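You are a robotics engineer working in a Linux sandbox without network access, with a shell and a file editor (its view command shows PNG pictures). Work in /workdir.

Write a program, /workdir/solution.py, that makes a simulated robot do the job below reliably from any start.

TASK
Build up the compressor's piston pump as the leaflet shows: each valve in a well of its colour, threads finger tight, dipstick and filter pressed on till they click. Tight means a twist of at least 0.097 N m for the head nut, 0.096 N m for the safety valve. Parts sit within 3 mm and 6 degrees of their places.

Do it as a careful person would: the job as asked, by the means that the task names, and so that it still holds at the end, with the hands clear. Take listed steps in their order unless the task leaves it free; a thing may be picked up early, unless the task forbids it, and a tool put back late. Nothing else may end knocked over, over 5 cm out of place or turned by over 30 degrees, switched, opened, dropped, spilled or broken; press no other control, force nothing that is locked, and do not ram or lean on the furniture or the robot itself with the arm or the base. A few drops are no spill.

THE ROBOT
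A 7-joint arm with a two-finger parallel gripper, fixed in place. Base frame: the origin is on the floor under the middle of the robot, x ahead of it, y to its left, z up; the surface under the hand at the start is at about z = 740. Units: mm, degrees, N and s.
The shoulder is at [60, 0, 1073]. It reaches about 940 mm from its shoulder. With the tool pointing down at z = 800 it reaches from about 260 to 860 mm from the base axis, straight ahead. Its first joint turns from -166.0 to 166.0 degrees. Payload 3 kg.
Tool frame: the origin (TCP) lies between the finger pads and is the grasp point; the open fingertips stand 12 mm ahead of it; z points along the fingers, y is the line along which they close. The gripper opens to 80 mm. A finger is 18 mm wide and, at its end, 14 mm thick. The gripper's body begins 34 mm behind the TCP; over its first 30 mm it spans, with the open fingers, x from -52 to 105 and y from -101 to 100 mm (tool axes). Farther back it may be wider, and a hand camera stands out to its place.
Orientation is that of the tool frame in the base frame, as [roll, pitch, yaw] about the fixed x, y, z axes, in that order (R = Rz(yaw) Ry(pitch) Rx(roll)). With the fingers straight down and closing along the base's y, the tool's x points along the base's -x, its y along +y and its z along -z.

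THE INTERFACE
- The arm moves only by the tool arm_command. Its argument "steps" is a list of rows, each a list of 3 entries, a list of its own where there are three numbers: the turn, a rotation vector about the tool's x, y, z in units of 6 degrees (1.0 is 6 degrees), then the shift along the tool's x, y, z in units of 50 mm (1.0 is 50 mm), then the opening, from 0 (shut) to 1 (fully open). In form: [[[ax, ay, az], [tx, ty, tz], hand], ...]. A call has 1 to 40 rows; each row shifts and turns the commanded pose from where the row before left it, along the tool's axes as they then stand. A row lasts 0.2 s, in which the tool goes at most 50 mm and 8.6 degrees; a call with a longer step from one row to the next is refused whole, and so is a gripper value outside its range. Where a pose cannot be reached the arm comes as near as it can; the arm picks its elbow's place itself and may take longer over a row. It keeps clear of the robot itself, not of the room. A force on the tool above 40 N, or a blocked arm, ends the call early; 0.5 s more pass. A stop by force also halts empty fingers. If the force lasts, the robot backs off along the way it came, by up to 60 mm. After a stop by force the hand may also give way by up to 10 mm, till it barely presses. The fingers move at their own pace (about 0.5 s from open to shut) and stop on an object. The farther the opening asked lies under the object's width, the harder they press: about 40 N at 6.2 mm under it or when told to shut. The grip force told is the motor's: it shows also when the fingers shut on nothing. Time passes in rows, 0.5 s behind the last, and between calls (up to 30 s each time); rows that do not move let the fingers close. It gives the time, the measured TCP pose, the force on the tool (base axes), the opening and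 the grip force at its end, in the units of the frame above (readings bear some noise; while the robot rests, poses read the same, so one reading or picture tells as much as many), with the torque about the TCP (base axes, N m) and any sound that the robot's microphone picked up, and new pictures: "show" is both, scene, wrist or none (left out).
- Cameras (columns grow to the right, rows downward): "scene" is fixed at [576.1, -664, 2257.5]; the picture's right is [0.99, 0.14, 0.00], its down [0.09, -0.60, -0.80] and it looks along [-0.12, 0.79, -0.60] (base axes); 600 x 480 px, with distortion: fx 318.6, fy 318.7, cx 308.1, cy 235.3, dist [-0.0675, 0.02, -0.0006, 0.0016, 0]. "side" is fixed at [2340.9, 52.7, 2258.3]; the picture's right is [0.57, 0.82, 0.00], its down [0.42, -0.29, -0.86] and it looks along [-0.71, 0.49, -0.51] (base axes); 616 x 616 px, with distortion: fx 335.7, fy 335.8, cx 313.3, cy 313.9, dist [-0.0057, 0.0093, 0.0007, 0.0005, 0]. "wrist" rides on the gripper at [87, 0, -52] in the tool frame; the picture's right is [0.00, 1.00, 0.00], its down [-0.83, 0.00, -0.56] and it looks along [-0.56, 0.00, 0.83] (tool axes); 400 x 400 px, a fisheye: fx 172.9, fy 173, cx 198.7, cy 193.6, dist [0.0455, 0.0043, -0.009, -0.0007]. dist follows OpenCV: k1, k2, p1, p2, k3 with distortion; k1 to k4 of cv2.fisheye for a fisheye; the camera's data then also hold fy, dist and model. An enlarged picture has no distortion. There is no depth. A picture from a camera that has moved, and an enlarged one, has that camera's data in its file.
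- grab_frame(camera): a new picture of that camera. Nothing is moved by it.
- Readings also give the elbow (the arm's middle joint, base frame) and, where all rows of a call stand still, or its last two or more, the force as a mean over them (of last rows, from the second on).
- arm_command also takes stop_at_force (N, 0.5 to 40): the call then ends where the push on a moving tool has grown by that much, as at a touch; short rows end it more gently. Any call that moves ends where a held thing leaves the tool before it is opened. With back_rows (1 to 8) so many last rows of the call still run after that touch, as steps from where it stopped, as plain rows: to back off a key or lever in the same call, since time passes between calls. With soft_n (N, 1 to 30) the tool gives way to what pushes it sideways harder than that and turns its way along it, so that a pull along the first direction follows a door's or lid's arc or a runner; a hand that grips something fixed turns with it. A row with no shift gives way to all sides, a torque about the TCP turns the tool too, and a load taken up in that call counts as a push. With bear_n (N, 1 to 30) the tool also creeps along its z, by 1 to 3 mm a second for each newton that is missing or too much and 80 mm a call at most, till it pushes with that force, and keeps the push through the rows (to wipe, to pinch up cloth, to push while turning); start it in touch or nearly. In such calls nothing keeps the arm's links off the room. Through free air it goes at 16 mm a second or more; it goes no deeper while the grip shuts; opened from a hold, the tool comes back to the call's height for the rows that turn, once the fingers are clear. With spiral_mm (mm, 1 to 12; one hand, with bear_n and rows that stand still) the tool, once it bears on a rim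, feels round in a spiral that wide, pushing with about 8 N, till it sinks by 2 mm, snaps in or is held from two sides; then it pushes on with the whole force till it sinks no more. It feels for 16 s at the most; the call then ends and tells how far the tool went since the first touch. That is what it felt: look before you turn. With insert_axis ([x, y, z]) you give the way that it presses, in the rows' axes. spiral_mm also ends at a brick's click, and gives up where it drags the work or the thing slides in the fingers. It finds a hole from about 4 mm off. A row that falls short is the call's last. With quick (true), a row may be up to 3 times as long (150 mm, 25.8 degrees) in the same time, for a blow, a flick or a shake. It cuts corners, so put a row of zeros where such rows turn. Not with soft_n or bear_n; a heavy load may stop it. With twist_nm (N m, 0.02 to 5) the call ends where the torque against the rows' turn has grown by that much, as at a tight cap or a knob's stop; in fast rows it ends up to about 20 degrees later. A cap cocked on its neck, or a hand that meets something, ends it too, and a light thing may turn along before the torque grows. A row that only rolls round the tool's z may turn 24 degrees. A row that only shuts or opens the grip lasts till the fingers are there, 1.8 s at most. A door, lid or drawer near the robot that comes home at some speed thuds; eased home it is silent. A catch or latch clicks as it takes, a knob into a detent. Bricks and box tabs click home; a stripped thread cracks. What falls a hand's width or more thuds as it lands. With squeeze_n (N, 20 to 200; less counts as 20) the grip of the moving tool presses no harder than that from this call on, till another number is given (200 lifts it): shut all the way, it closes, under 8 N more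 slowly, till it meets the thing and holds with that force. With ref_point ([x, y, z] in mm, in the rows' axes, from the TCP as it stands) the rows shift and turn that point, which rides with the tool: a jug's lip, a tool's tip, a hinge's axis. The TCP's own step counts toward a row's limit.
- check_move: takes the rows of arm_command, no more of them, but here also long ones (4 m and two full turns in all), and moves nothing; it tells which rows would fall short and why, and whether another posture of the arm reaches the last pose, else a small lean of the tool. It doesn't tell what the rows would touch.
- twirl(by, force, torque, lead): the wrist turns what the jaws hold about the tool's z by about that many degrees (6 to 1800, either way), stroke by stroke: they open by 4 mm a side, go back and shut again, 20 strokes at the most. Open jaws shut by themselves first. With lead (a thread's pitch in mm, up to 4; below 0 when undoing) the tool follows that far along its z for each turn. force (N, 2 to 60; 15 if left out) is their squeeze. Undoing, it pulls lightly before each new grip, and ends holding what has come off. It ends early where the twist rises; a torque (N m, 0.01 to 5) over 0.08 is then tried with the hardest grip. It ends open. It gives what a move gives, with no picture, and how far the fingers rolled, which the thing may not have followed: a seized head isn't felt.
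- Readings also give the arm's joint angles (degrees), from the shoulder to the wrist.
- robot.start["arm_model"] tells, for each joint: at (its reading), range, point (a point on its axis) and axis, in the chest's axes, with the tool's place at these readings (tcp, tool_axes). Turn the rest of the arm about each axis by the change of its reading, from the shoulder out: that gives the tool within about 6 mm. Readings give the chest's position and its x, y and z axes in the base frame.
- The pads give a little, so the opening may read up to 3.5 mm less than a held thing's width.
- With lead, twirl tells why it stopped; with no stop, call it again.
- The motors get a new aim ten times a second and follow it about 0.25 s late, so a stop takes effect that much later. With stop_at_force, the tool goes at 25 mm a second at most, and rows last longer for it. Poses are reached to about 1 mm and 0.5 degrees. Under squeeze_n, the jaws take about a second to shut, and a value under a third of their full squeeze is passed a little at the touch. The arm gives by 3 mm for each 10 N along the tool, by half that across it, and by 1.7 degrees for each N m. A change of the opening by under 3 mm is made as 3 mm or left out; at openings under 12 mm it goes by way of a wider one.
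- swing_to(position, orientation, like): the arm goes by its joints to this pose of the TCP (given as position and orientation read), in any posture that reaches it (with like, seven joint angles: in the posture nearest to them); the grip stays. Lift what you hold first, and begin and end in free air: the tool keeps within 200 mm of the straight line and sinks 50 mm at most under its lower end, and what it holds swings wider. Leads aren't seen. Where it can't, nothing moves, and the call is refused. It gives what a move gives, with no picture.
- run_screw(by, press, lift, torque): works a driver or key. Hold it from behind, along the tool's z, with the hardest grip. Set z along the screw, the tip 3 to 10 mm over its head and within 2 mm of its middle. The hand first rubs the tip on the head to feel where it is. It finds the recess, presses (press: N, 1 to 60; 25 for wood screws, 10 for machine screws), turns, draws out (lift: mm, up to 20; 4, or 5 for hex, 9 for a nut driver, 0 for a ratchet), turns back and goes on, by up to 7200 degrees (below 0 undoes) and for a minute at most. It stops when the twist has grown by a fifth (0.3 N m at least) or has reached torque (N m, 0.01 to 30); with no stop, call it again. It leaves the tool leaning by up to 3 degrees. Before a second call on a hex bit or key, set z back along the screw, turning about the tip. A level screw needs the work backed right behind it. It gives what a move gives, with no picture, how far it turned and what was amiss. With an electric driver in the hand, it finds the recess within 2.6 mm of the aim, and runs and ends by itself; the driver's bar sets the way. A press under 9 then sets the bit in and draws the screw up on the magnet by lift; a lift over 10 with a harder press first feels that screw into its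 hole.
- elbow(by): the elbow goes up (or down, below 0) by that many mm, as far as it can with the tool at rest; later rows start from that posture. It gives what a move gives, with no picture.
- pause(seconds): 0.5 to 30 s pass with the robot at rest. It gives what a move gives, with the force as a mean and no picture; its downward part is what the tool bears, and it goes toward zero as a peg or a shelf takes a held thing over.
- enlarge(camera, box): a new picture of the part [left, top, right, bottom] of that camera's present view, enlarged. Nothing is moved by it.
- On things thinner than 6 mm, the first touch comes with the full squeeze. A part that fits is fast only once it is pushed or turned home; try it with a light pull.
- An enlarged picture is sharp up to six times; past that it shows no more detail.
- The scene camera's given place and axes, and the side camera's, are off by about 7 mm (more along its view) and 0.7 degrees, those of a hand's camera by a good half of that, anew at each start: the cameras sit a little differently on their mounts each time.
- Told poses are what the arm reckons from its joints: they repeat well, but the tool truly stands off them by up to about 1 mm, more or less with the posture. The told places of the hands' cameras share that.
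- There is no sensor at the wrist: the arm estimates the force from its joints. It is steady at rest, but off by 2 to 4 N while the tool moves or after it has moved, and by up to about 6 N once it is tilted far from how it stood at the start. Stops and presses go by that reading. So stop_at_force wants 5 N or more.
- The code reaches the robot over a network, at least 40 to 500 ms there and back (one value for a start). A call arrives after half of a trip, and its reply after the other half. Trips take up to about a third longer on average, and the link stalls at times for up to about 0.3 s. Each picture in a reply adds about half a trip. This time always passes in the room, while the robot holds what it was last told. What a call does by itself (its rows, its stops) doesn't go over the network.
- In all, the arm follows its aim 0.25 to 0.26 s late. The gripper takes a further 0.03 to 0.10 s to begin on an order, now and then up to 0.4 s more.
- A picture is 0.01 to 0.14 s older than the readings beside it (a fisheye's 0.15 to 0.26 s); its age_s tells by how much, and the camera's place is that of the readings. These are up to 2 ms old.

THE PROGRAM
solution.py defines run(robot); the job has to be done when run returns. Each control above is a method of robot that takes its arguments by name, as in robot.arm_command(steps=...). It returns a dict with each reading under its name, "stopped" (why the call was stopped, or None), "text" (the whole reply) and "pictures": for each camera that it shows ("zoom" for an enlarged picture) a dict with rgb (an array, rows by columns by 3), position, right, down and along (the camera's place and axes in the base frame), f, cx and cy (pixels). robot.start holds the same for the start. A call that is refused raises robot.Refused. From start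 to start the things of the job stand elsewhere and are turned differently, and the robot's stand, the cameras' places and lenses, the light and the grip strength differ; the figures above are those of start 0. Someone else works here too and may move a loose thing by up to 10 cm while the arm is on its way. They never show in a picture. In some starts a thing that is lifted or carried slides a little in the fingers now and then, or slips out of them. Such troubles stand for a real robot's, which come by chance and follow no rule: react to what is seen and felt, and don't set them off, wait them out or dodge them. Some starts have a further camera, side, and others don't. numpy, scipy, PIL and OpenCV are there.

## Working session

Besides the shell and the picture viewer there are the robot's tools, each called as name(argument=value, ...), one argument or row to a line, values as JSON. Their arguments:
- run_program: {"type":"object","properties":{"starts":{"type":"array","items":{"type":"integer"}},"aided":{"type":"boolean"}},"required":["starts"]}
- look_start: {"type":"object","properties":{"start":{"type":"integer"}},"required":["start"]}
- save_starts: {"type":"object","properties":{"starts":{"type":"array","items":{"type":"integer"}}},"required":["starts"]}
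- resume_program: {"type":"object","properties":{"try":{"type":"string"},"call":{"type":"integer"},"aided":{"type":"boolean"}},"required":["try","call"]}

Start 0 reads:
clock: 0.0
position: [155.4, 529.0, 1120.1]
orientation: [180.0, 0.0, -180.0]
ft_force: [0.0, 0.0, 0.0]
ft_torque: [0.0, 0.0, 0.0]
opening: 80.0
finger_force: 0.1
joint angles: [79.1, -3.7, 0.6, 115.5, 0.0, 68.1, 79.7]
elbow: [71.2, 61.0, 1394.0]
chest position: [-0.3, -0.0, 1072.9]
chest axes: [[1.0, 0.0, 0.0], [0.0, 1.0, 0.0], [0.0, 0.0, 1.0]]
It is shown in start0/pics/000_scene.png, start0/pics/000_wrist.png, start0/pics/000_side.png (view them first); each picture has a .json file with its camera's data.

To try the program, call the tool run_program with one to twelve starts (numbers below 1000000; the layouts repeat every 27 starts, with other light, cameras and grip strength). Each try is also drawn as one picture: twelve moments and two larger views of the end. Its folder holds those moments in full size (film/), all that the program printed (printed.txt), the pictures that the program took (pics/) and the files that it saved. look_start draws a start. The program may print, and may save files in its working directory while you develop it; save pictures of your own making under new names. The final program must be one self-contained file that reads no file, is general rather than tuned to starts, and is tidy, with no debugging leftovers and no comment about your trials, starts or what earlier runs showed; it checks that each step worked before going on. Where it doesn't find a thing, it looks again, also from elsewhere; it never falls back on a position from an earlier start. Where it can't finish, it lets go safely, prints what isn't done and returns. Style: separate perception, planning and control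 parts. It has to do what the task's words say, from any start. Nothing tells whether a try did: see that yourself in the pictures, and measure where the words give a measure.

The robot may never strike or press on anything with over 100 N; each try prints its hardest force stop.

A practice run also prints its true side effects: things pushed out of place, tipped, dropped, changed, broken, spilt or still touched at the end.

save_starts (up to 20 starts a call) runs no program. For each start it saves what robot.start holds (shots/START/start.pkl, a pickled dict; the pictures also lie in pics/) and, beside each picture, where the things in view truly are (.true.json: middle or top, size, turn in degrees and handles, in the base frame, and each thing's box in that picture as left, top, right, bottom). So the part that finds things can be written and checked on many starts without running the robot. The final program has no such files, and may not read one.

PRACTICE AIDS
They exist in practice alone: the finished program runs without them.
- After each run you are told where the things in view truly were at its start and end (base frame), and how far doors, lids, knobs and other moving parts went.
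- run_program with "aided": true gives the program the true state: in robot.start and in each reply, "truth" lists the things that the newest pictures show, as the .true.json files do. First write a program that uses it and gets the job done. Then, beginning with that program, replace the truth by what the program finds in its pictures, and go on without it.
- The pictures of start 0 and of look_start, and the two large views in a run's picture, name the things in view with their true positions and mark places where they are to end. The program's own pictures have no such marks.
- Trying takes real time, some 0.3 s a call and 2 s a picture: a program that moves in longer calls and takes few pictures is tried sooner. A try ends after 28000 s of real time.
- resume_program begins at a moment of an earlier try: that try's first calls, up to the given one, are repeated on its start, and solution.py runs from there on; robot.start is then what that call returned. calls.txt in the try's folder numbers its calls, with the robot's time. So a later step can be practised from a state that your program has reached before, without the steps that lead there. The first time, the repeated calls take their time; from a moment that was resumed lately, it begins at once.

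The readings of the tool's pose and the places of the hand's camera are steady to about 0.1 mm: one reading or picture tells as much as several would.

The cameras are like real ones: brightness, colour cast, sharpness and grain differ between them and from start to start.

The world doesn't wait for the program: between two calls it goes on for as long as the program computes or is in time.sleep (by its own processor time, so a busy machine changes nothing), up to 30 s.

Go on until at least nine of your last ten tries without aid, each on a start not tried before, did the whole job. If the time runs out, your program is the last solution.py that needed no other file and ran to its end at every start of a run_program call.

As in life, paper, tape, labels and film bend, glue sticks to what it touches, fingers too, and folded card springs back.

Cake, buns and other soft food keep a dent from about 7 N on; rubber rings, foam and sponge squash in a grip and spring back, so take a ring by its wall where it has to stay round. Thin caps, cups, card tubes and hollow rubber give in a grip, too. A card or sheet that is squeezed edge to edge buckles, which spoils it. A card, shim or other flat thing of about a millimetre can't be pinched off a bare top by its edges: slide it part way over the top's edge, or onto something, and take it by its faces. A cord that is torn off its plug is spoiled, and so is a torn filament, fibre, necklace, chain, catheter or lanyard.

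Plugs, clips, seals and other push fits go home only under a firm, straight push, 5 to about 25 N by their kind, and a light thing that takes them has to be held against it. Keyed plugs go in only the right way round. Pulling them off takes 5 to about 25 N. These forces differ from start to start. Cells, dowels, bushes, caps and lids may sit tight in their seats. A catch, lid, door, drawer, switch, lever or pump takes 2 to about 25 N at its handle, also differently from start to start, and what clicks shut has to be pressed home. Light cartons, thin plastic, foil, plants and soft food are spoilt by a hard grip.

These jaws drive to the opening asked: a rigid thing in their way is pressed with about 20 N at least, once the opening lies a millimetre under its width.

```bash
cd /workdir; ls -laR . | head -60; nproc; free -g; python3 -V; cat start0/pics/*.json
```

```text
.:
total 16
drwxr-xr-x  4 agent agent 4096 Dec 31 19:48 .
drwxr-xr-x 22 root  root  4096 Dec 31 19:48 ..
drwxr-xr-x  2 agent agent 4096 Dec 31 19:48 pics
drwxr-xr-x  3 agent agent 4096 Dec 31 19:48 start0

./pics:
total 8
drwxr-xr-x 2 agent agent 4096 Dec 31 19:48 .
drwxr-xr-x 4 agent agent 4096 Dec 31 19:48 ..

./start0:
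total 12
drwxr-xr-x 3 agent agent 4096 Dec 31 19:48 .
drwxr-xr-x 4 agent agent 4096 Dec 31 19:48 ..
drwxr-xr-x 2 agent agent 4096 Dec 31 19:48 pics

./start0/pics:
total 1296
drwxr-xr-x 2 agent agent   4096 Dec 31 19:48 .
drwxr-xr-x 3 agent agent   4096 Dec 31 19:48 ..
-rw-r--r-- 1 agent agent    272 Jan  1  1970 000_scene.json
-rw-r--r-- 1 agent agent 468075 Jan  1  1970 000_scene.png
-rw-r--r-- 1 agent agent    271 Jan  1  1970 000_side.json
-rw-r--r-- 1 agent agent 566630 Jan  1  1970 000_side.png
-rw-r--r-- 1 agent agent    268 Jan  1  1970 000_wrist.json
-rw-r--r-- 1 agent agent 264295 Jan  1  1970 000_wrist.png
2
               total        used        free      shared  buff/cache   available
Mem:               3           0           3           0           0           3
Swap:              0           0           0
Python 3.13.15
{"position": [576.1, -664.0, 2257.5], "right": [0.9895, 0.1446, 0.0], "down": [0.0873, -0.5971, -0.7974], "along": [-0.1153, 0.789, -0.6034], "f": 318.6, "cx": 308.1, "cy": 235.3, "fy": 318.7, "dist": [-0.0675, 0.02, -0.0006, 0.0016, 0], "model": "radial", "age_s": 0.026}{"position": [2340.9, 52.7, 2258.3], "right": [0.5686, 0.8226, 0.0], "down": [0.4187, -0.2894, -0.8608], "along": [-0.7081, 0.4895, -0.509], "f": 335.7, "cx": 313.3, "cy": 313.9, "fy": 335.8, "dist": [-0.0057, 0.0093, 0.0007, 0.0005, 0], "model": "radial", "age_s": 0.03}{"position": [68.5, 528.7, 1172.7], "right": [-0.0019, 1.0, 0.0002], "down": [0.8264, 0.0015, 0.5632], "along": [0.5632, 0.0012, -0.8263], "f": 172.9, "cx": 198.7, "cy": 193.6, "fy": 173.0, "dist": [0.0455, 0.0043, -0.009, -0.0007], "model": "fisheye", "age_s": 0.181}
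```

View /workdir/start0/pics/000_scene.png

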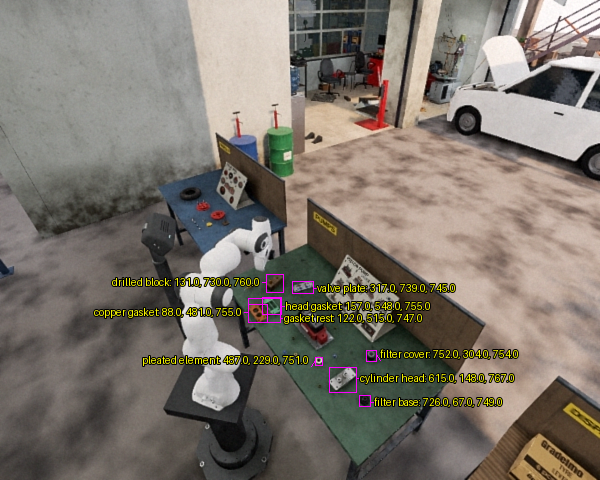

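View /workdir/start0/pics/000_wrist.png

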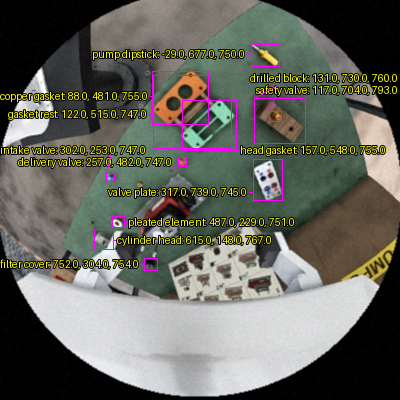

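View /workdir/start0/pics/000_side.png

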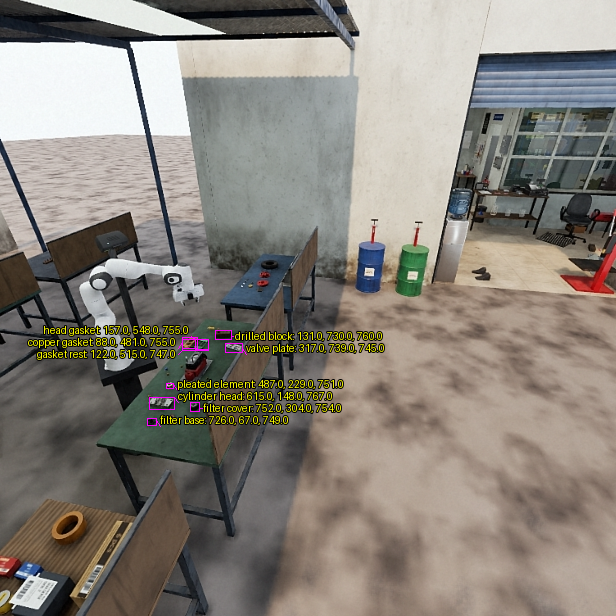

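save_starts(
  starts=[0,1,2,3,4,5,6,7,8,9,10,11,12,13,14,15,16,17,18,19],
)

```text
shots/0: start.pkl, pics/000_scene.true.json, pics/000_wrist.true.json, pics/000_side.true.json
shots/1: start.pkl, pics/000_scene.true.json, pics/000_wrist.true.json, pics/000_side.true.json
shots/2: start.pkl, pics/000_scene.true.json, pics/000_wrist.true.json, pics/000_side.true.json
shots/3: start.pkl, pics/000_scene.true.json, pics/000_wrist.true.json, pics/000_side.true.json
shots/4: start.pkl, pics/000_scene.true.json, pics/000_wrist.true.json
shots/5: start.pkl, pics/000_scene.true.json, pics/000_wrist.true.json
shots/6: start.pkl, pics/000_scene.true.json, pics/000_wrist.true.json, pics/000_side.true.json
shots/7: start.pkl, pics/000_scene.true.json, pics/000_wrist.true.json, pics/000_side.true.json
shots/8: start.pkl, pics/000_scene.true.json, pics/000_wrist.true.json, pics/000_side.true.json
shots/9: start.pkl, pics/000_scene.true.json, pics/000_wrist.true.json, pics/000_side.true.json
shots/10: start.pkl, pics/000_scene.true.json, pics/000_wrist.true.json, pics/000_side.true.json
shots/11: start.pkl, pics/000_scene.true.json, pics/000_wrist.true.json, pics/000_side.true.json
shots/12: start.pkl, pics/000_scene.true.json, pics/000_wrist.true.json, pics/000_side.true.json
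shots/13: start.pkl, pics/000_scene.true.json, pics/000_wrist.true.json, pics/000_side.true.json
shots/14: start.pkl, pics/000_scene.true.json, pics/000_wrist.true.json, pics/000_side.true.json
shots/15: start.pkl, pics/000_scene.true.json, pics/000_wrist.true.json, pics/000_side.true.json
shots/16: start.pkl, pics/000_scene.true.json, pics/000_wrist.true.json, pics/000_side.true.json
shots/17: start.pkl, pics/000_scene.true.json, pics/000_wrist.true.json, pics/000_side.true.json
shots/18: start.pkl, pics/000_scene.true.json, pics/000_wrist.true.json, pics/000_side.true.json
shots/19: start.pkl, pics/000_scene.true.json, pics/000_wrist.true.json
```

```bash
cd /workdir; ls shots/0 shots/0/pics; cat shots/0/pics/000_scene.true.json; echo; echo; cat shots/0/pics/000_wrist.true.json; echo; python3 -c "
import pickle
s=pickle.load(open('shots/0/start.pkl','rb'))
for k,v in s.items():
    if k=='pictures':
        for c,p in v.items():
            print(c,{kk:(vv.shape if kk=='rgb' else vv) for kk,vv in p.items()})
    else: print(k,':',v)
"
```

```text
shots/0:
pics
start.pkl

shots/0/pics:
000_scene.json
000_scene.png
000_scene.true.json
000_side.json
000_side.png
000_side.true.json
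000_wrist.json
000_wrist.png
000_wrist.true.json
{"time_s": 0.0, "things": [{"name": "copper gasket", "centre": [88.0, 481.0, 755.0], "size": [132.0, 56.0, 2.0], "yaw": -46.0, "tilt": 0, "foot_top_z": [754.0, 755.0], "box": [248, 304, 267, 322]}, {"name": "valve plate", "centre": [317.0, 739.0, 745.0], "size": [132.0, 56.0, 10.0], "yaw": -150.0, "tilt": 0, "foot_top_z": [740.0, 750.0], "box": [292, 281, 313, 293]}, {"name": "delivery valve", "centre": [257.0, 482.0, 747.0], "size": [20.0, 20.0, 15.0], "yaw": -173.0, "tilt": 0, "foot_top_z": [740.0, 755.0]}, {"name": "intake valve", "centre": [302.0, 253.0, 747.0], "size": [20.0, 20.0, 15.0], "yaw": 45.0, "tilt": 0, "foot_top_z": [740.0, 755.0]}, {"name": "head gasket", "centre": [157.0, 548.0, 755.0], "size": [132.0, 56.0, 2.0], "yaw": -46.0, "tilt": 0, "foot_top_z": [754.0, 755.0], "box": [262, 297, 281, 314]}, {"name": "cylinder head", "centre": [615.0, 148.0, 767.0], "size": [132.0, 56.0, 54.0], "yaw": -135.0, "tilt": 0, "foot_top_z": [740.0, 794.0], "box": [329, 367, 356, 392]}, {"name": "pleated element", "centre": [487.0, 229.0, 751.0], "size": [36.0, 36.0, 22.0], "yaw": 71.0, "tilt": 0, "foot_top_z": [740.0, 762.0], "box": [315, 357, 322, 365]}, {"name": "pump dipstick", "centre": [-29.0, 677.0, 750.0], "size": [20.0, 20.0, 76.0], "yaw": 128.0, "tilt": 95, "foot_top_z": [735.0, 765.0]}, {"name": "safety valve", "centre": [117.0, 704.0, 793.0], "size": [20.0, 17.0, 44.0], "yaw": -28.0, "tilt": 0, "foot_top_z": [771.0, 815.0]}, {"name": "filter base", "centre": [726.0, 67.0, 749.0], "size": [50.0, 50.0, 18.0], "yaw": 106.0, "tilt": 0, "foot_top_z": [740.0, 758.0], "box": [359, 395, 370, 406]}, {"name": "filter cover", "centre": [752.0, 304.0, 754.0], "size": [50.0, 50.0, 28.0], "yaw": -50.0, "tilt": 0, "foot_top_z":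 [740.0, 768.0], "box": [366, 350, 376, 361]}, {"name": "gasket rest", "centre": [122.0, 515.0, 747.0], "size": [98.0, 160.0, 14.0], "yaw": -46.0, "tilt": 0, "foot_top_z": [740.0, 754.0], "box": [248, 298, 280, 322]}, {"name": "drilled block", "centre": [131.0, 730.0, 760.0], "size": [48.0, 116.0, 40.0], "yaw": -28.0, "tilt": 0, "foot_top_z": [740.0, 780.0], "box": [266, 274, 283, 292]}]}

{"time_s": 0.0, "things": [{"name": "copper gasket", "centre": [88.0, 481.0, 755.0], "size": [132.0, 56.0, 2.0], "yaw": -46.0, "tilt": 0, "foot_top_z": [754.0, 755.0], "box": [152, 71, 208, 124]}, {"name": "valve plate", "centre": [317.0, 739.0, 745.0], "size": [132.0, 56.0, 10.0], "yaw": -150.0, "tilt": 0, "foot_top_z": [740.0, 750.0], "box": [253, 159, 282, 200]}, {"name": "delivery valve", "centre": [257.0, 482.0, 747.0], "size": [20.0, 20.0, 15.0], "yaw": -173.0, "tilt": 0, "foot_top_z": [740.0, 755.0], "box": [178, 157, 186, 166]}, {"name": "intake valve", "centre": [302.0, 253.0, 747.0], "size": [20.0, 20.0, 15.0], "yaw": 45.0, "tilt": 0, "foot_top_z": [740.0, 755.0], "box": [106, 173, 114, 181]}, {"name": "head gasket", "centre": [157.0, 548.0, 755.0], "size": [132.0, 56.0, 2.0], "yaw": -46.0, "tilt": 0, "foot_top_z": [754.0, 755.0], "box": [182, 100, 236, 150]}, {"name": "cylinder head", "centre": [615.0, 148.0, 767.0], "size": [132.0, 56.0, 54.0], "yaw": -135.0, "tilt": 0, "foot_top_z": [740.0, 794.0], "box": [94, 229, 113, 249]}, {"name": "pleated element", "centre": [487.0, 229.0, 751.0], "size": [36.0, 36.0, 22.0], "yaw": 71.0, "tilt": 0, "foot_top_z": [740.0, 762.0], "box": [112, 216, 124, 227]}, {"name": "pump dipstick", "centre": [-29.0, 677.0, 750.0], "size": [20.0, 20.0, 76.0], "yaw": 128.0, "tilt": 95, "foot_top_z": [735.0, 765.0], "box": [251, 44, 279, 66]}, {"name":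 "safety valve", "centre": [117.0, 704.0, 793.0], "size": [20.0, 17.0, 44.0], "yaw": -28.0, "tilt": 0, "foot_top_z": [771.0, 815.0], "box": [269, 111, 281, 121]}, {"name": "filter base", "centre": [726.0, 67.0, 749.0], "size": [50.0, 50.0, 18.0], "yaw": 106.0, "tilt": 0, "foot_top_z": [740.0, 758.0]}, {"name": "filter cover", "centre": [752.0, 304.0, 754.0], "size": [50.0, 50.0, 28.0], "yaw": -50.0, "tilt": 0, "foot_top_z": [740.0, 768.0], "box": [144, 258, 157, 270]}, {"name": "gasket rest", "centre": [122.0, 515.0, 747.0], "size": [98.0, 160.0, 14.0], "yaw": -46.0, "tilt": 0, "foot_top_z": [740.0, 754.0], "box": [153, 75, 231, 148]}, {"name": "drilled block", "centre": [131.0, 730.0, 760.0], "size": [48.0, 116.0, 40.0], "yaw": -28.0, "tilt": 0, "foot_top_z": [740.0, 780.0], "box": [254, 98, 305, 143]}]}
stopped : None
text : clock: 0.0
position: [155.4, 529.0, 1120.1]
orientation: [180.0, 0.0, -180.0]
ft_force: [0.0, 0.0, 0.0]
ft_torque: [0.0, 0.0, 0.0]
opening: 80.0
finger_force: 0.1
joint angles: [79.1, -3.7, 0.6, 115.5, 0.0, 68.1, 79.7]
elbow: [71.2, 61.0, 1394.0]
chest position: [-0.3, -0.0, 1072.9]
chest axes: [[1.0, 0.0, 0.0], [0.0, 1.0, 0.0], [0.0, 0.0, 1.0]]
clock : 0.0
position : [155.4, 529.0, 1120.1]
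orientation : [180.0, 0.0, -180.0]
ft_force : [0.0, 0.0, 0.0]
ft_torque : [0.0, 0.0, 0.0]
opening : 80.0
finger_force : 0.1
joint angles : [79.1, -3.7, 0.6, 115.5, 0.0, 68.1, 79.7]
elbow : [71.2, 61.0, 1394.0]
chest position : [-0.3, -0.0, 1072.9]
chest axes : [[1.0, 0.0, 0.0], [0.0, 1.0, 0.0], [0.0, 0.0, 1.0]]
scene {'position': array([ 576.1, -664. , 2257.5]), 'right': array([0.9895, 0.1446, 0.    ]), 'down': array([ 0.0873, -0.5971, -0.7974]), 'along': array([-0.1153,  0.789 , -0.6034]), 'f': 318.6, 'cx': 308.1, 'cy': 235.3, 'fy': 318.7, 'dist': array([-0.0675,  0.02  , -0.0006,  0.0016,  0.    ]), 'model': 'radial', 'age_s': 0.026, 'rgb': (480, 600, 3)}
wrist {'position': array([  68.5,  528.7, 1172.7]), 'right': array([-1.9e-03,  1.0e+00,  2.0e-04]), 'down': array([0.8264, 0.0015, 0.5632]), 'along': array([ 0.5632,  0.0012, -0.8263]), 'f': 172.9, 'cx': 198.7, 'cy': 193.6, 'fy': 173.0, 'dist': array([ 0.0455,  0.0043, -0.009 , -0.0007]), 'model': 'fisheye', 'age_s': 0.181, 'rgb': (400, 400, 3)}
side {'position': array([2340.9,   52.7, 2258.3]), 'right': array([0.5686, 0.8226, 0.    ]), 'down': array([ 0.4187, -0.2894, -0.8608]), 'along': array([-0.7081,  0.4895, -0.509 ]), 'f': 335.7, 'cx': 313.3, 'cy': 313.9, 'fy': 335.8, 'dist': array([-0.0057,  0.0093,  0.0007,  0.0005,  0.    ]), 'model': 'radial', 'age_s': 0.03, 'rgb': (616, 616, 3)}
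arm_model : {'at': [79.1, -3.65, 0.65, 115.53, 0.03, 68.11, 79.74], 'range': [[-164.0, 164.0], [-99.0, 99.0], [-164.0, 164.0], [6.0, 174.0], [-164.0, 164.0], [-33.0, 179.0], [-209.0, 119.0]], 'point': [[60.0, 0.0, 0.0], [60.0, 0.0, 0.0], [56.2, -19.8, 315.4], [70.8, 61.3, 320.6], [139.8, 442.2, 254.1], [139.8, 442.2, 254.1], [155.5, 528.8, 147.1]], 'axis': [[0.0, 0.0, 1.0], [-0.982, 0.1891, 0.0], [-0.012, -0.0626, 0.998], [-0.984, 0.178, -0.0007], [0.1654, 0.9131, -0.3726], [-0.984, 0.1782, -0.0003], [0.0003, 0.0003, -1.0]], 'slides': [False, False, False, False, False, False, False], 'tcp': [155.5, 528.8, 47.1], 'tool_axes': [[-1.0, 0.0, -0.0003], [0.0, 1.0, 0.0003], [0.0003, 0.0003, -1.0]]}
```

save_starts(
  starts=[20,21,22,23,24,25,26,27,28,29,30,31,32,33,34,35,36,37,38,39],
)

```text
shots/20: start.pkl, pics/000_scene.true.json, pics/000_wrist.true.json, pics/000_side.true.json
shots/21: start.pkl, pics/000_scene.true.json, pics/000_wrist.true.json, pics/000_side.true.json
shots/22: start.pkl, pics/000_scene.true.json, pics/000_wrist.true.json, pics/000_side.true.json
shots/23: start.pkl, pics/000_scene.true.json, pics/000_wrist.true.json, pics/000_side.true.json
shots/24: start.pkl, pics/000_scene.true.json, pics/000_wrist.true.json, pics/000_side.true.json
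shots/25: start.pkl, pics/000_scene.true.json, pics/000_wrist.true.json, pics/000_side.true.json
shots/26: start.pkl, pics/000_scene.true.json, pics/000_wrist.true.json, pics/000_side.true.json
shots/27: start.pkl, pics/000_scene.true.json, pics/000_wrist.true.json, pics/000_side.true.json
shots/28: start.pkl, pics/000_scene.true.json, pics/000_wrist.true.json, pics/000_side.true.json
shots/29: start.pkl, pics/000_scene.true.json, pics/000_wrist.true.json
shots/30: start.pkl, pics/000_scene.true.json, pics/000_wrist.true.json, pics/000_side.true.json
shots/31: start.pkl, pics/000_scene.true.json, pics/000_wrist.true.json, pics/000_side.true.json
shots/32: start.pkl, pics/000_scene.true.json, pics/000_wrist.true.json, pics/000_side.true.json
shots/33: start.pkl, pics/000_scene.true.json, pics/000_wrist.true.json
shots/34: start.pkl, pics/000_scene.true.json, pics/000_wrist.true.json, pics/000_side.true.json
shots/35: start.pkl, pics/000_scene.true.json, pics/000_wrist.true.json
shots/36: start.pkl, pics/000_scene.true.json, pics/000_wrist.true.json, pics/000_side.true.json
shots/37: start.pkl, pics/000_scene.true.json, pics/000_wrist.true.json, pics/000_side.true.json
shots/38: start.pkl, pics/000_scene.true.json, pics/000_wrist.true.json, pics/000_side.true.json
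shots/39: start.pkl, pics/000_scene.true.json, pics/000_wrist.true.json, pics/000_side.true.json
```

```bash
cd /workdir; python3 -c "
import json,glob,pickle
for i in range(0,28):
    s=pickle.load(open(f'shots/{i}/start.pkl','rb'))
    T={}
    for f in glob.glob(f'shots/{i}/pics/*.true.json'):
        for t in json.load(open(f))['things']: T[t['name']]=t
    print(i,s['position'],s['orientation'],'chest',s['chest position'][2], 'cam',s['pictures']['scene']['position'],s['pictures']['scene']['f'], s['pictures']['scene']['rgb'].shape)
    if i<4:
      for n in sorted(T): t=T[n];print('    ',n,t['centre'],t['size'],t['yaw'],t['tilt'])
    else: print('   ', [ (n,[int(v) for v in T[n]['size']]) for n in sorted(T) if n in ('cylinder head','valve plate','drilled block','pump dipstick','filter cover')], len(T))
"
```

```text
0 [155.4, 529.0, 1120.1] [180.0, 0.0, -180.0] chest 1072.9 cam [ 576.1 -664.  2257.5] 318.6 (480, 600, 3)
     copper gasket [88.0, 481.0, 755.0] [132.0, 56.0, 2.0] -46.0 0
     cylinder head [615.0, 148.0, 767.0] [132.0, 56.0, 54.0] -135.0 0
     delivery valve [257.0, 482.0, 747.0] [20.0, 20.0, 15.0] -173.0 0
     drilled block [131.0, 730.0, 760.0] [48.0, 116.0, 40.0] -28.0 0
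     filter base [726.0, 67.0, 749.0] [50.0, 50.0, 18.0] 106.0 0
     filter cover [752.0, 304.0, 754.0] [50.0, 50.0, 28.0] -50.0 0
     gasket rest [122.0, 515.0, 747.0] [98.0, 160.0, 14.0] -46.0 0
     head gasket [157.0, 548.0, 755.0] [132.0, 56.0, 2.0] -46.0 0
     intake valve [302.0, 253.0, 747.0] [20.0, 20.0, 15.0] 45.0 0
     pleated element [487.0, 229.0, 751.0] [36.0, 36.0, 22.0] 71.0 0
     pump dipstick [-29.0, 677.0, 750.0] [20.0, 20.0, 76.0] 128.0 95
     safety valve [117.0, 704.0, 793.0] [20.0, 17.0, 44.0] -28.0 0
     valve plate [317.0, 739.0, 745.0] [132.0, 56.0, 10.0] -150.0 0
1 [262.6, 452.7, 1063.2] [-180.0, 0.0, 180.0] chest 1073.0 cam [ 1214.2 -1644.3  2262.1] 552.8 (480, 600, 3)
     copper gasket [161.0, 421.0, 755.0] [132.0, 56.0, 2.0] -46.0 0
     cylinder head [659.0, 43.0, 767.0] [132.0, 56.0, 54.0] -44.0 0
     delivery valve [654.0, -47.0, 747.0] [20.0, 20.0, 15.0] 171.0 0
     drilled block [122.0, 562.0, 760.0] [48.0, 116.0, 40.0] -63.0 0
     filter base [467.0, 184.0, 749.0] [50.0, 50.0, 18.0] 80.0 0
     filter cover [662.0, 235.0, 754.0] [50.0, 50.0, 28.0] 113.0 0
     gasket rest [195.0, 455.0, 747.0] [98.0, 160.0, 14.0] -46.0 0
     head gasket [229.0, 488.0, 755.0] [132.0, 56.0, 2.0] -46.0 0
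     intake valve [844.0, 275.0, 747.0] [20.0, 20.0, 15.0] 31.0 0
     pleated element [721.0, 118.0, 751.0] [36.0, 36.0, 22.0] 21.0 0
     pump dipstick [341.0, 584.0, 750.0] [20.0, 20.0, 76.0] -59.0 95
     safety valve [95.0, 548.0, 793.0] [20.0, 17.0, 44.0] -63.0 0
     valve plate [422.0, 560.0, 745.0] [132.0, 56.0, 10.0] 44.0 0
2 [-11.2, 531.7, 1126.2] [180.0, -0.1, 179.9] chest 1073.1 cam [ 222.2 -493.9 1451.1] 300.2 (480, 600, 3)
     copper gasket [223.0, 575.0, 755.0] [132.0, 56.0, 2.0] -38.0 0
     cylinder head [793.0, 337.0, 767.0] [132.0, 56.0, 54.0] 30.0 0
     delivery valve [483.0, 334.0, 747.0] [20.0, 20.0, 15.0] 142.0 0
     filter base [706.0, 425.0, 749.0] [50.0, 50.0, 18.0] 143.0 0
     filter cover [501.0, 216.0, 754.0] [50.0, 50.0, 28.0] 163.0 0
     head gasket [282.0, 650.0, 755.0] [132.0, 56.0, 2.0] -38.0 0
     intake valve [763.0, 190.0, 747.0] [20.0, 20.0, 15.0] -151.0 0
     pleated element [679.0, 162.0, 751.0] [36.0, 36.0, 22.0] 74.0 0
     pump dipstick [403.0, 412.0, 750.0] [20.0, 20.0, 76.0] -58.0 95
     safety valve [149.0, 754.0, 793.0] [20.0, 17.0, 44.0] -52.0 0
     valve plate [371.0, 737.0, 745.0] [132.0, 56.0, 10.0] -170.0 0
3 [482.4, 25.3, 1123.9] [180.0, 0.0, 179.9] chest 1072.9 cam [ 397.9  646.2 1449.1] 265.9 (480, 600, 3)
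     copper gasket [150.0, 497.0, 755.0] [132.0, 56.0, 2.0] -50.0 0
     cylinder head [489.0, 228.0, 767.0] [132.0, 56.0, 54.0] -88.0 0
     delivery valve [565.0, 45.0, 747.0] [20.0, 20.0, 15.0] -49.0 0
     filter base [635.0, 11.0, 749.0] [50.0, 50.0, 18.0] -158.0 0
     head gasket [223.0, 559.0, 755.0] [132.0, 56.0, 2.0] -50.0 0
     head nut [241.0, 308.0, 745.0] [15.0, 13.0, 10.0] -89.0 0
     intake valve [664.0, 225.0, 747.0] [20.0, 20.0, 15.0] -130.0 0
     pleated element [598.0, 434.0, 751.0] [36.0, 36.0, 22.0] -77.0 0
     pump dipstick [-3.0, 592.0, 750.0] [20.0, 20.0, 76.0] -116.0 95
     safety valve [105.0, 675.0, 793.0] [20.0, 17.0, 44.0] -45.0 0
     valve plate [290.0, 664.0, 745.0] [132.0, 56.0, 10.0] 41.0 0
4 [460.4, 163.1, 1156.3] [179.9, -0.1, 180.0] chest 1073.0 cam [ 223.  -644.9 1450.4] 280.0 (480, 600, 3)
    [('cylinder head', [132, 56, 54]), ('filter cover', [50, 50, 28]), ('pump dipstick', [20, 20, 76]), ('valve plate', [132, 56, 10])] 12
5 [525.7, -116.0, 1153.9] [-180.0, 0.0, -180.0] chest 1073.2 cam [  55.4  497.9 1290.2] 220.2 (480, 600, 3)
    [('cylinder head', [132, 56, 54]), ('filter cover', [50, 50, 28]), ('pump dipstick', [20, 20, 76]), ('valve plate', [132, 56, 10])] 12
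6 [496.7, 9.5, 1142.4] [180.0, -0.1, -180.0] chest 1073.0 cam [  52.6  646.8 1448.9] 220.2 (480, 600, 3)
    [('cylinder head', [132, 56, 54]), ('filter cover', [50, 50, 28]), ('pump dipstick', [20, 20, 76]), ('valve plate', [132, 56, 10])] 12
7 [159.0, 437.7, 1068.7] [179.9, 0.0, -179.9] chest 1073.1 cam [ 399.   647.2 1448.4] 300.1 (480, 600, 3)
    [('cylinder head', [132, 56, 54]), ('pump dipstick', [20, 20, 76]), ('valve plate', [132, 56, 10])] 11
8 [1.8, 429.2, 1109.2] [-180.0, -0.1, -179.9] chest 1073.0 cam [ 219.3  646.9 1448.4] 250.2 (480, 600, 3)
    [('cylinder head', [132, 56, 54]), ('filter cover', [50, 50, 28]), ('pump dipstick', [20, 20, 76]), ('valve plate', [132, 56, 10])] 12
9 [401.4, 183.3, 1107.3] [-179.9, 0.0, -179.9] chest 1072.9 cam [ 1184.7 -1448.4  2274.4] 531.4 (480, 600, 3)
    [('cylinder head', [132, 56, 54]), ('filter cover', [50, 50, 28]), ('pump dipstick', [20, 20, 76]), ('valve plate', [132, 56, 10])] 11
10 [255.5, 301.8, 1153.8] [179.9, 0.1, -179.9] chest 1073.1 cam [  51.9  647.  1448.7] 222.5 (480, 600, 3)
    [('cylinder head', [132, 56, 54]), ('filter cover', [50, 50, 28]), ('pump dipstick', [20, 20, 76]), ('valve plate', [132, 56, 10])] 12
11 [453.1, 80.8, 1063.3] [-179.9, 0.0, -179.9] chest 1073.1 cam [  381.9 -1081.3  2141. ] 444.6 (480, 600, 3)
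    [('cylinder head', [132, 56, 54]), ('filter cover', [50, 50, 28]), ('pump dipstick', [20, 20, 76]), ('valve plate', [132, 56, 10])] 10
12 [-29.0, 447.5, 1125.5] [180.0, 0.0, -180.0] chest 1073.1 cam [  50.5  646.4 1448.7] 290.0 (480, 600, 3)
    [('cylinder head', [132, 56, 54]), ('pump dipstick', [20, 20, 76]), ('valve plate', [132, 56, 10])] 11
13 [48.4, 385.7, 1072.2] [-180.0, 0.1, -179.7] chest 1072.9 cam [ 158.8 -311.9 2094.8] 270.1 (480, 600, 3)
    [('cylinder head', [132, 56, 54]), ('filter cover', [50, 50, 28]), ('pump dipstick', [20, 20, 76]), ('valve plate', [132, 56, 10])] 12
14 [427.0, 46.3, 1051.4] [180.0, 0.0, -180.0] chest 1073.1 cam [  56.2 -496.9 1451.8] 255.7 (480, 600, 3)
    [('cylinder head', [132, 56, 54]), ('filter cover', [50, 50, 28]), ('pump dipstick', [20, 20, 76]), ('valve plate', [132, 56, 10])] 12
15 [83.6, 366.8, 1140.2] [179.9, 0.0, 179.9] chest 1072.9 cam [ 674.4 -621.4 2289.1] 302.8 (480, 600, 3)
    [('cylinder head', [132, 56, 54]), ('filter cover', [50, 50, 28]), ('pump dipstick', [20, 20, 76]), ('valve plate', [132, 56, 10])] 10
16 [284.5, 392.8, 1150.8] [-180.0, -0.1, -179.9] chest 1072.9 cam [1858.1 -371.8 2102.4] 382.4 (480, 600, 3)
    [('cylinder head', [132, 56, 54]), ('pump dipstick', [20, 20, 76]), ('valve plate', [132, 56, 10])] 11
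17 [455.1, 84.1, 1052.7] [-180.0, -0.1, -180.0] chest 1073.1 cam [  55.7  648.5 1290.3] 250.1 (480, 600, 3)
    [('cylinder head', [132, 56, 54]), ('filter cover', [50, 50, 28]), ('pump dipstick', [20, 20, 76]), ('valve plate', [132, 56, 10])] 12
18 [453.0, -23.9, 1093.5] [179.9, -0.1, 179.9] chest 1073.0 cam [  52.   646.  1449.2] 234.0 (480, 600, 3)
    [('cylinder head', [132, 56, 54]), ('pump dipstick', [20, 20, 76]), ('valve plate', [132, 56, 10])] 11
19 [373.7, 44.6, 1091.6] [-180.0, 0.0, 180.0] chest 1073.1 cam [ 221.6  496.4 1448.9] 281.1 (480, 600, 3)
    [('cylinder head', [132, 56, 54]), ('filter cover', [50, 50, 28]), ('pump dipstick', [20, 20, 76]), ('valve plate', [132, 56, 10])] 12
20 [115.6, 492.6, 1117.4] [-180.0, 0.0, -180.0] chest 1073.0 cam [ 397.9  647.  1448.7] 329.0 (480, 600, 3)
    [('cylinder head', [132, 56, 54]), ('pump dipstick', [20, 20, 76]), ('valve plate', [132, 56, 10])] 11
21 [452.4, 178.0, 1102.3] [180.0, 0.0, 180.0] chest 1073.0 cam [ 399.5  496.7 1448.5] 220.2 (480, 600, 3)
    [('cylinder head', [132, 56, 54]), ('filter cover', [50, 50, 28]), ('pump dipstick', [20, 20, 76]), ('valve plate', [132, 56, 10])] 12
22 [296.7, 426.8, 1127.9] [-180.0, 0.0, 180.0] chest 1072.9 cam [ 689.5 -692.9 2126.7] 319.7 (480, 600, 3)
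    [('cylinder head', [132, 56, 54]), ('filter cover', [50, 50, 28]), ('pump dipstick', [20, 20, 76]), ('valve plate', [132, 56, 10])] 12
23 [367.4, 316.2, 1093.8] [-179.9, 0.0, 180.0] chest 1073.0 cam [ 593.4 -978.  2307.7] 394.9 (480, 600, 3)
    [('cylinder head', [132, 56, 54]), ('filter cover', [50, 50, 28]), ('pump dipstick', [20, 20, 76]), ('valve plate', [132, 56, 10])] 12
24 [286.6, 391.7, 1115.3] [180.0, 0.0, 180.0] chest 1073.0 cam [  970.4 -1394.5  1808.4] 502.7 (480, 600, 3)
    [('cylinder head', [132, 56, 54]), ('drilled block', [48, 116, 40]), ('filter cover', [50, 50, 28]), ('pump dipstick', [20, 20, 76]), ('valve plate', [132, 56, 10])] 13
25 [352.3, 276.0, 1153.3] [180.0, 0.0, -180.0] chest 1072.9 cam [ 397.6  647.4 1448.7] 277.1 (480, 600, 3)
    [('cylinder head', [132, 56, 54]), ('filter cover', [50, 50, 28]), ('pump dipstick', [20, 20, 76]), ('valve plate', [132, 56, 10])] 12
26 [385.7, 294.2, 1101.6] [-180.0, -0.1, 180.0] chest 1073.0 cam [ 435.6 -211.8 2319. ] 219.7 (480, 600, 3)
    [('cylinder head', [132, 56, 54]), ('filter cover', [50, 50, 28]), ('pump dipstick', [20, 20, 76]), ('valve plate', [132, 56, 10])] 11
27 [426.9, 288.9, 1134.8] [-180.0, 0.0, -179.9] chest 1073.2 cam [  358.7 -1191.8  1905.4] 517.5 (480, 600, 3)
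    [('cylinder head', [132, 56, 54]), ('filter cover', [50, 50, 28]), ('pump dipstick', [20, 20, 76]), ('valve plate', [132, 56, 10])] 12
```

```bash
cd /workdir; mkdir -p view; python3 -c "
import pickle,numpy as np
from PIL import Image
ims=[pickle.load(open(f'shots/{i}/start.pkl','rb'))['pictures']['scene']['rgb'] for i in range(1,7)]
Image.fromarray(np.vstack([np.hstack(ims[:3]),np.hstack(ims[3:])])).save('view/scenes_a.png')
ims=[pickle.load(open(f'shots/{i}/start.pkl','rb'))['pictures']['wrist']['rgb'] for i in range(1,13)]
Image.fromarray(np.vstack([np.hstack(ims[:4]),np.hstack(ims[4:8]),np.hstack(ims[8:])])).save('view/wrists_a.png')
"
```

```text
(no output)
```

View /workdir/view/scenes_a.png

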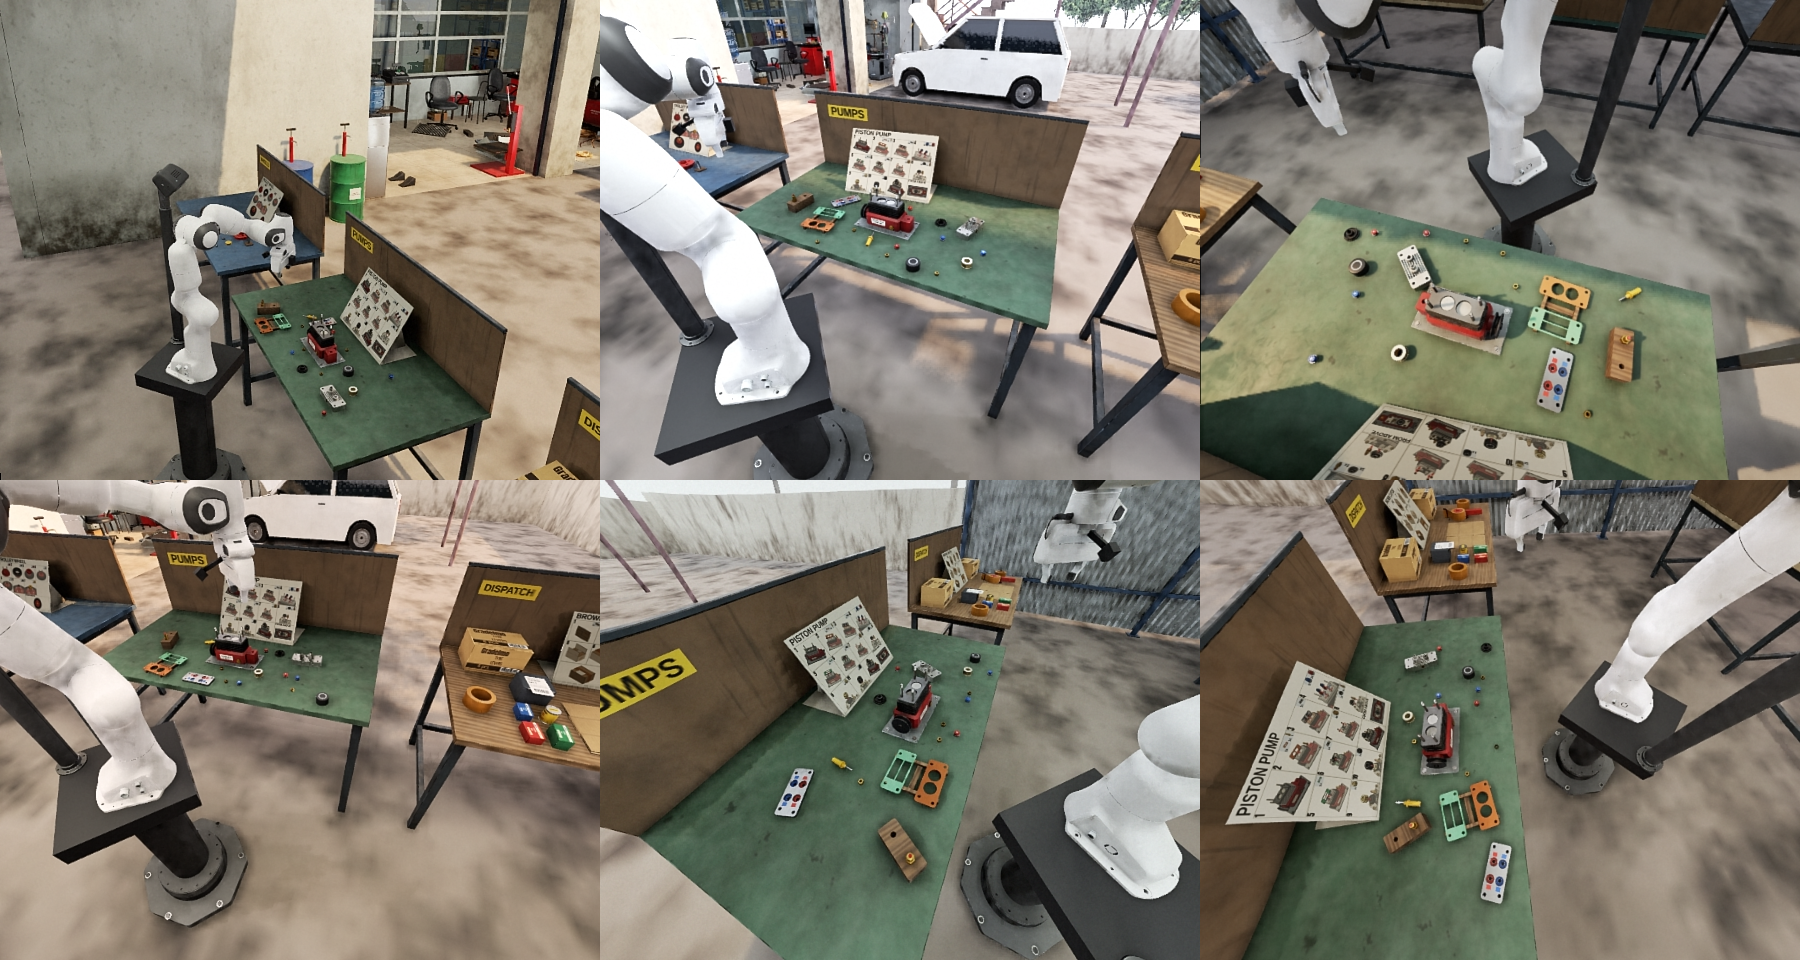

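View /workdir/view/wrists_a.png

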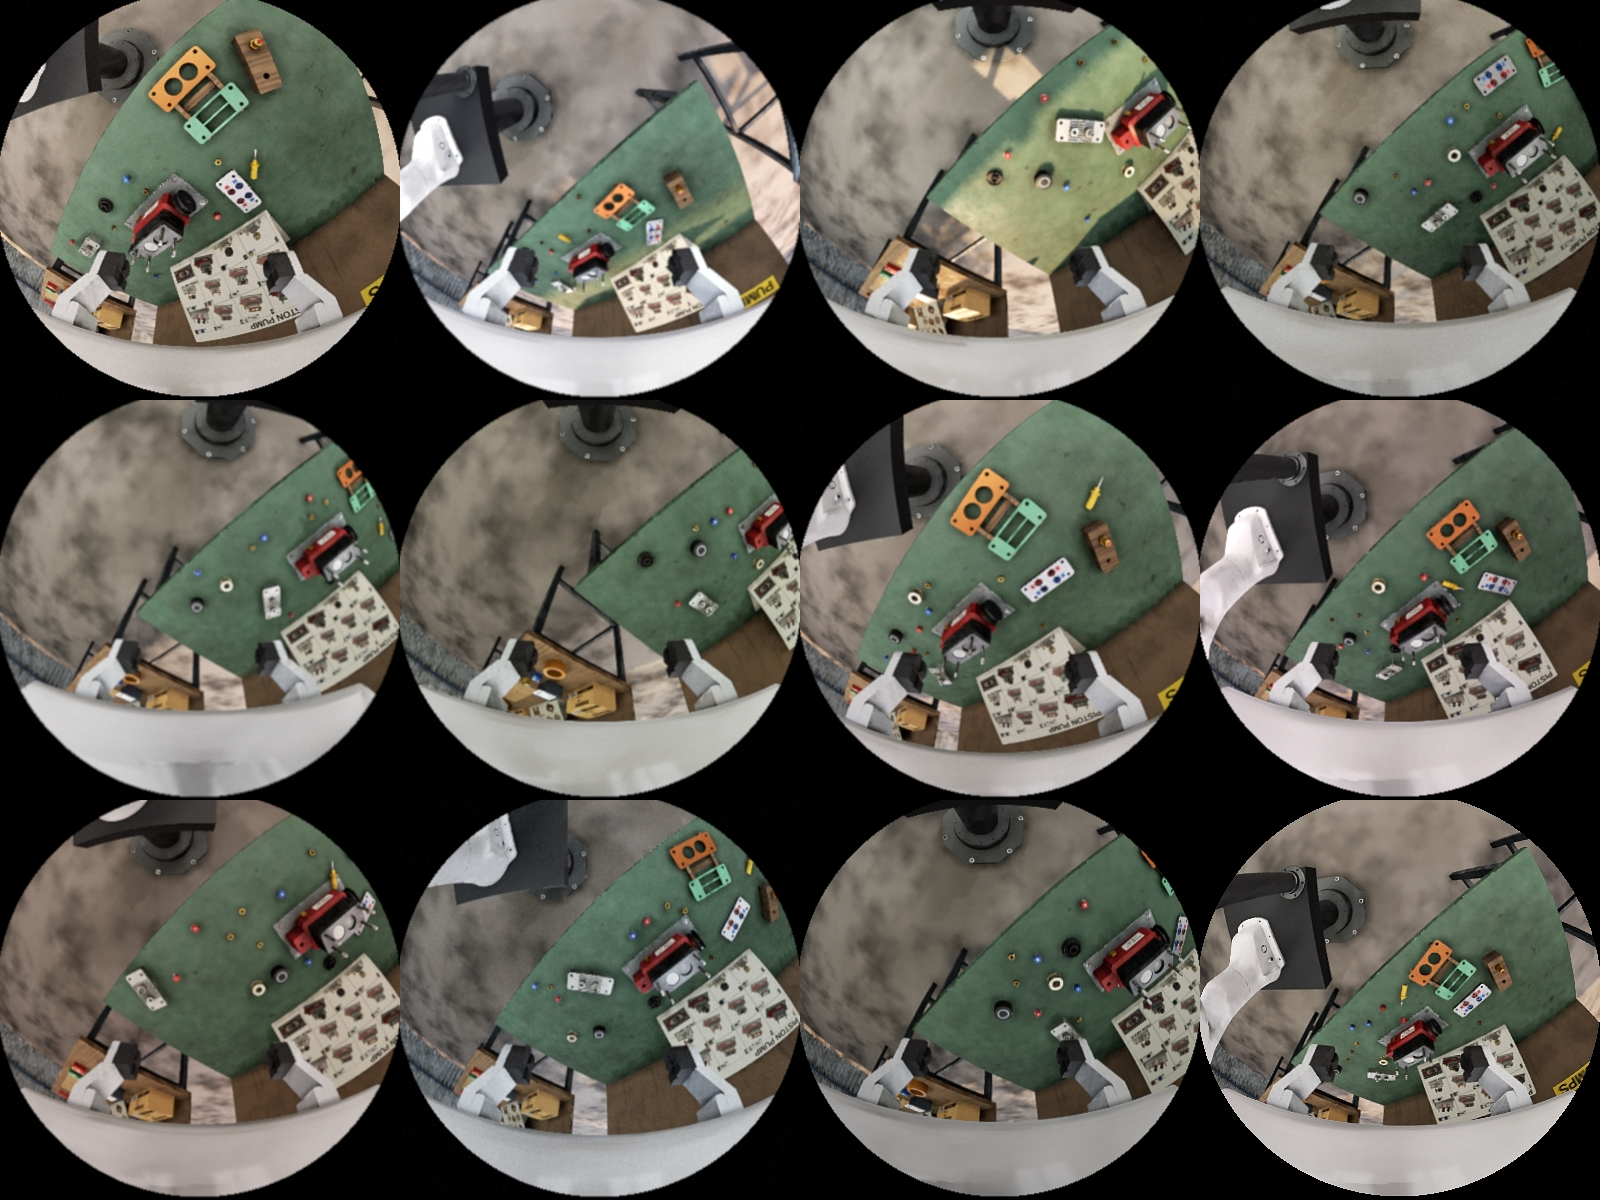

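```bash
cd /workdir; cat > solution.py <<'EOF'
import numpy as np
from PIL import Image
def run(robot):
    print(robot.start.keys())
    print(robot.start.get('truth'))
    for i,box in enumerate([[240,120,350,210],[245,125,295,165],[290,130,340,170],[245,160,295,200],[285,165,335,205],[255,180,330,245]]):
        r=robot.enlarge(camera='scene',box=box)
        p=r['pictures']['zoom']
        print(r['text'], {k:(v.shape if k=='rgb' else v) for k,v in p.items()})
    r=robot.enlarge(camera='wrist',box=[150,220,260,330])
    p=r['pictures']['zoom']
    print(r['text'], {k:(v.shape if k=='rgb' else v) for k,v in p.items()})
EOF
```

```text
(no output)
```

run_program(
  starts=[2],
  aided=true,
)

```text
start 2: the program ran to its end; ended at 2 s after 7 calls; force stops 0; side effects: none; picture: runs/003_start2/film.png
truly, at the start (base frame, mm): copper gasket middle [223.0, 575.0, 755.0], turned -38.0 degrees; valve plate middle [371.0, 737.0, 745.0], turned -170.0 degrees; delivery valve middle [483.0, 334.0, 747.0], turned 142.0 degrees; intake valve middle [664.0, 322.0, 747.0], turned -16.0 degrees; intake valve middle [763.0, 190.0, 747.0], turned -151.0 degrees; head gasket middle [282.0, 650.0, 755.0], turned -38.0 degrees; cylinder head middle [793.0, 337.0, 767.0], turned 30.0 degrees; pleated element middle [679.0, 162.0, 751.0], turned 74.0 degrees; pump dipstick middle [403.0, 412.0, 750.0], turned -58.0 degrees; safety valve middle [149.0, 754.0, 793.0], turned -52.0 degrees; filter base middle [706.0, 425.0, 749.0], turned 143.0 degrees; filter cover middle [501.0, 216.0, 754.0], turned 163.0 degrees
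truly, at the end (base frame, mm): copper gasket middle [223.0, 575.0, 755.0], turned -38.0 degrees; valve plate middle [371.0, 737.0, 745.0], turned -170.0 degrees; delivery valve middle [624.0, 569.0, 747.0], turned -125.0 degrees; delivery valve middle [483.0, 334.0, 747.0], turned 142.0 degrees; intake valve middle [664.0, 322.0, 747.0], turned -16.0 degrees; intake valve middle [763.0, 190.0, 747.0], turned -151.0 degrees; head gasket middle [282.0, 650.0, 755.0], turned -38.0 degrees; cylinder head middle [793.0, 337.0, 767.0], turned 30.0 degrees; pleated element middle [679.0, 162.0, 751.0], turned 74.0 degrees; head nut middle [357.0, 497.0, 745.0], turned 113.0 degrees; head nut middle [435.0, 303.0, 745.0], turned 20.0 degrees; pump dipstick middle [403.0, 412.0, 750.0], turned -58.0 degrees; safety valve middle [149.0, 754.0, 793.0], turned -52.0 degrees; filter base middle [706.0, 425.0, 749.0], turned 143.0 degrees; filter cover middle [501.0, 216.0, 754.0], turned 163.0 degrees
0, 793.0], 'size': [20.0, 17.0, 44.0], 'yaw': -52.0, 'tilt': 0, 'foot_top_z': [771.0, 815.0]}, {'name': 'filter base', 'centre': [706.0, 425.0, 749.0], 'size': [50.0, 50.0, 18.0], 'yaw': 143.0, 'tilt': 0, 'foot_top_z': [740.0, 758.0]}, {'name': 'filter cover', 'centre': [501.0, 216.0, 754.0], 'size': [50.0, 50.0, 28.0], 'yaw': 163.0, 'tilt': 0, 'foot_top_z': [740.0, 768.0]}]
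5.23 times; it has an f, cx and cy of its own {'position': array([ 222.2, -493.9, 1451.1]), 'right': array([ 0.9382, -0.346 ,  0.    ]), 'down': array([-0.2085, -0.5655, -0.798 ]), 'along': array([ 0.2761,  0.7487, -0.6027]), 'f': 1571.4, 'cx': 370.1, 'cy': 611.2, 'age_s': 0.06, 'rgb': (479, 600, 3)}
11.66 times; it has an f, cx and cy of its own {'position': array([ 222.2, -493.9, 1451.1]), 'right': array([ 0.9382, -0.346 ,  0.    ]), 'down': array([-0.2085, -0.5655, -0.798 ]), 'along': array([ 0.2761,  0.7487, -0.6027]), 'f': 3501.0, 'cx': 749.8, 'cy': 1301.2, 'age_s': 0.093, 'rgb': (479, 600, 3)}
11.79 times; it has an f, cx and cy of its own {'position': array([ 222.2, -493.9, 1451.1]), 'right': array([ 0.9382, -0.346 ,  0.    ]), 'down': array([-0.2085, -0.5655, -0.798 ]), 'along': array([ 0.2761,  0.7487, -0.6027]), 'f': 3539.0, 'cx': 218.2, 'cy': 1250.8, 'age_s': 0.049, 'rgb': (479, 600, 3)}
11.81 times; it has an f, cx and cy of its own {'position': array([ 222.2, -493.9, 1451.1]), 'right': array([ 0.9382, -0.346 ,  0.    ]), 'down': array([-0.2085, -0.5655, -0.798 ]), 'along': array([ 0.2761,  0.7487, -0.6027]), 'f': 3546.8, 'cx': 753.6, 'cy': 895.8, 'age_s': 0.072, 'rgb': (479, 600, 3)}
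11.89 times; it has an f, cx and cy of its own {'position': array([ 222.2, -493.9, 1451.1]), 'right': array([ 0.9382, -0.346 ,  0.    ]), 'down': array([-0.2085, -0.5655, -0.798 ]), 'along': array([ 0.2761,  0.7487, -0.6027]), 'f': 3570.1, 'cx': 277.3, 'cy': 838.7, 'age_s': 0.105, 'rgb': (479, 600, 3)}
7.34 times; it has an f, cx and cy of its own {'position': array([ 222.2, -493.9, 1451.1]), 'right': array([ 0.9382, -0.346 ,  0.    ]), 'down': array([-0.2085, -0.5655, -0.798 ]), 'along': array([ 0.2761,  0.7487, -0.6027]), 'f': 2202.9, 'cx': 415.5, 'cy': 407.4, 'age_s': 0.051, 'rgb': (479, 600, 3)}
2.69 times; it has an f, cx and cy of its own {'position': array([ -97.7,  531.9, 1179.2]), 'right': array([0.0012, 1.    , 0.0029]), 'down': array([ 0.8278, -0.0026,  0.561 ]), 'along': array([ 0.561 ,  0.0017, -0.8278]), 'f': 464.5, 'cx': 176.4, 'cy': -71.5, 'age_s': 0.237, 'rgb': (400, 400, 3)}
```

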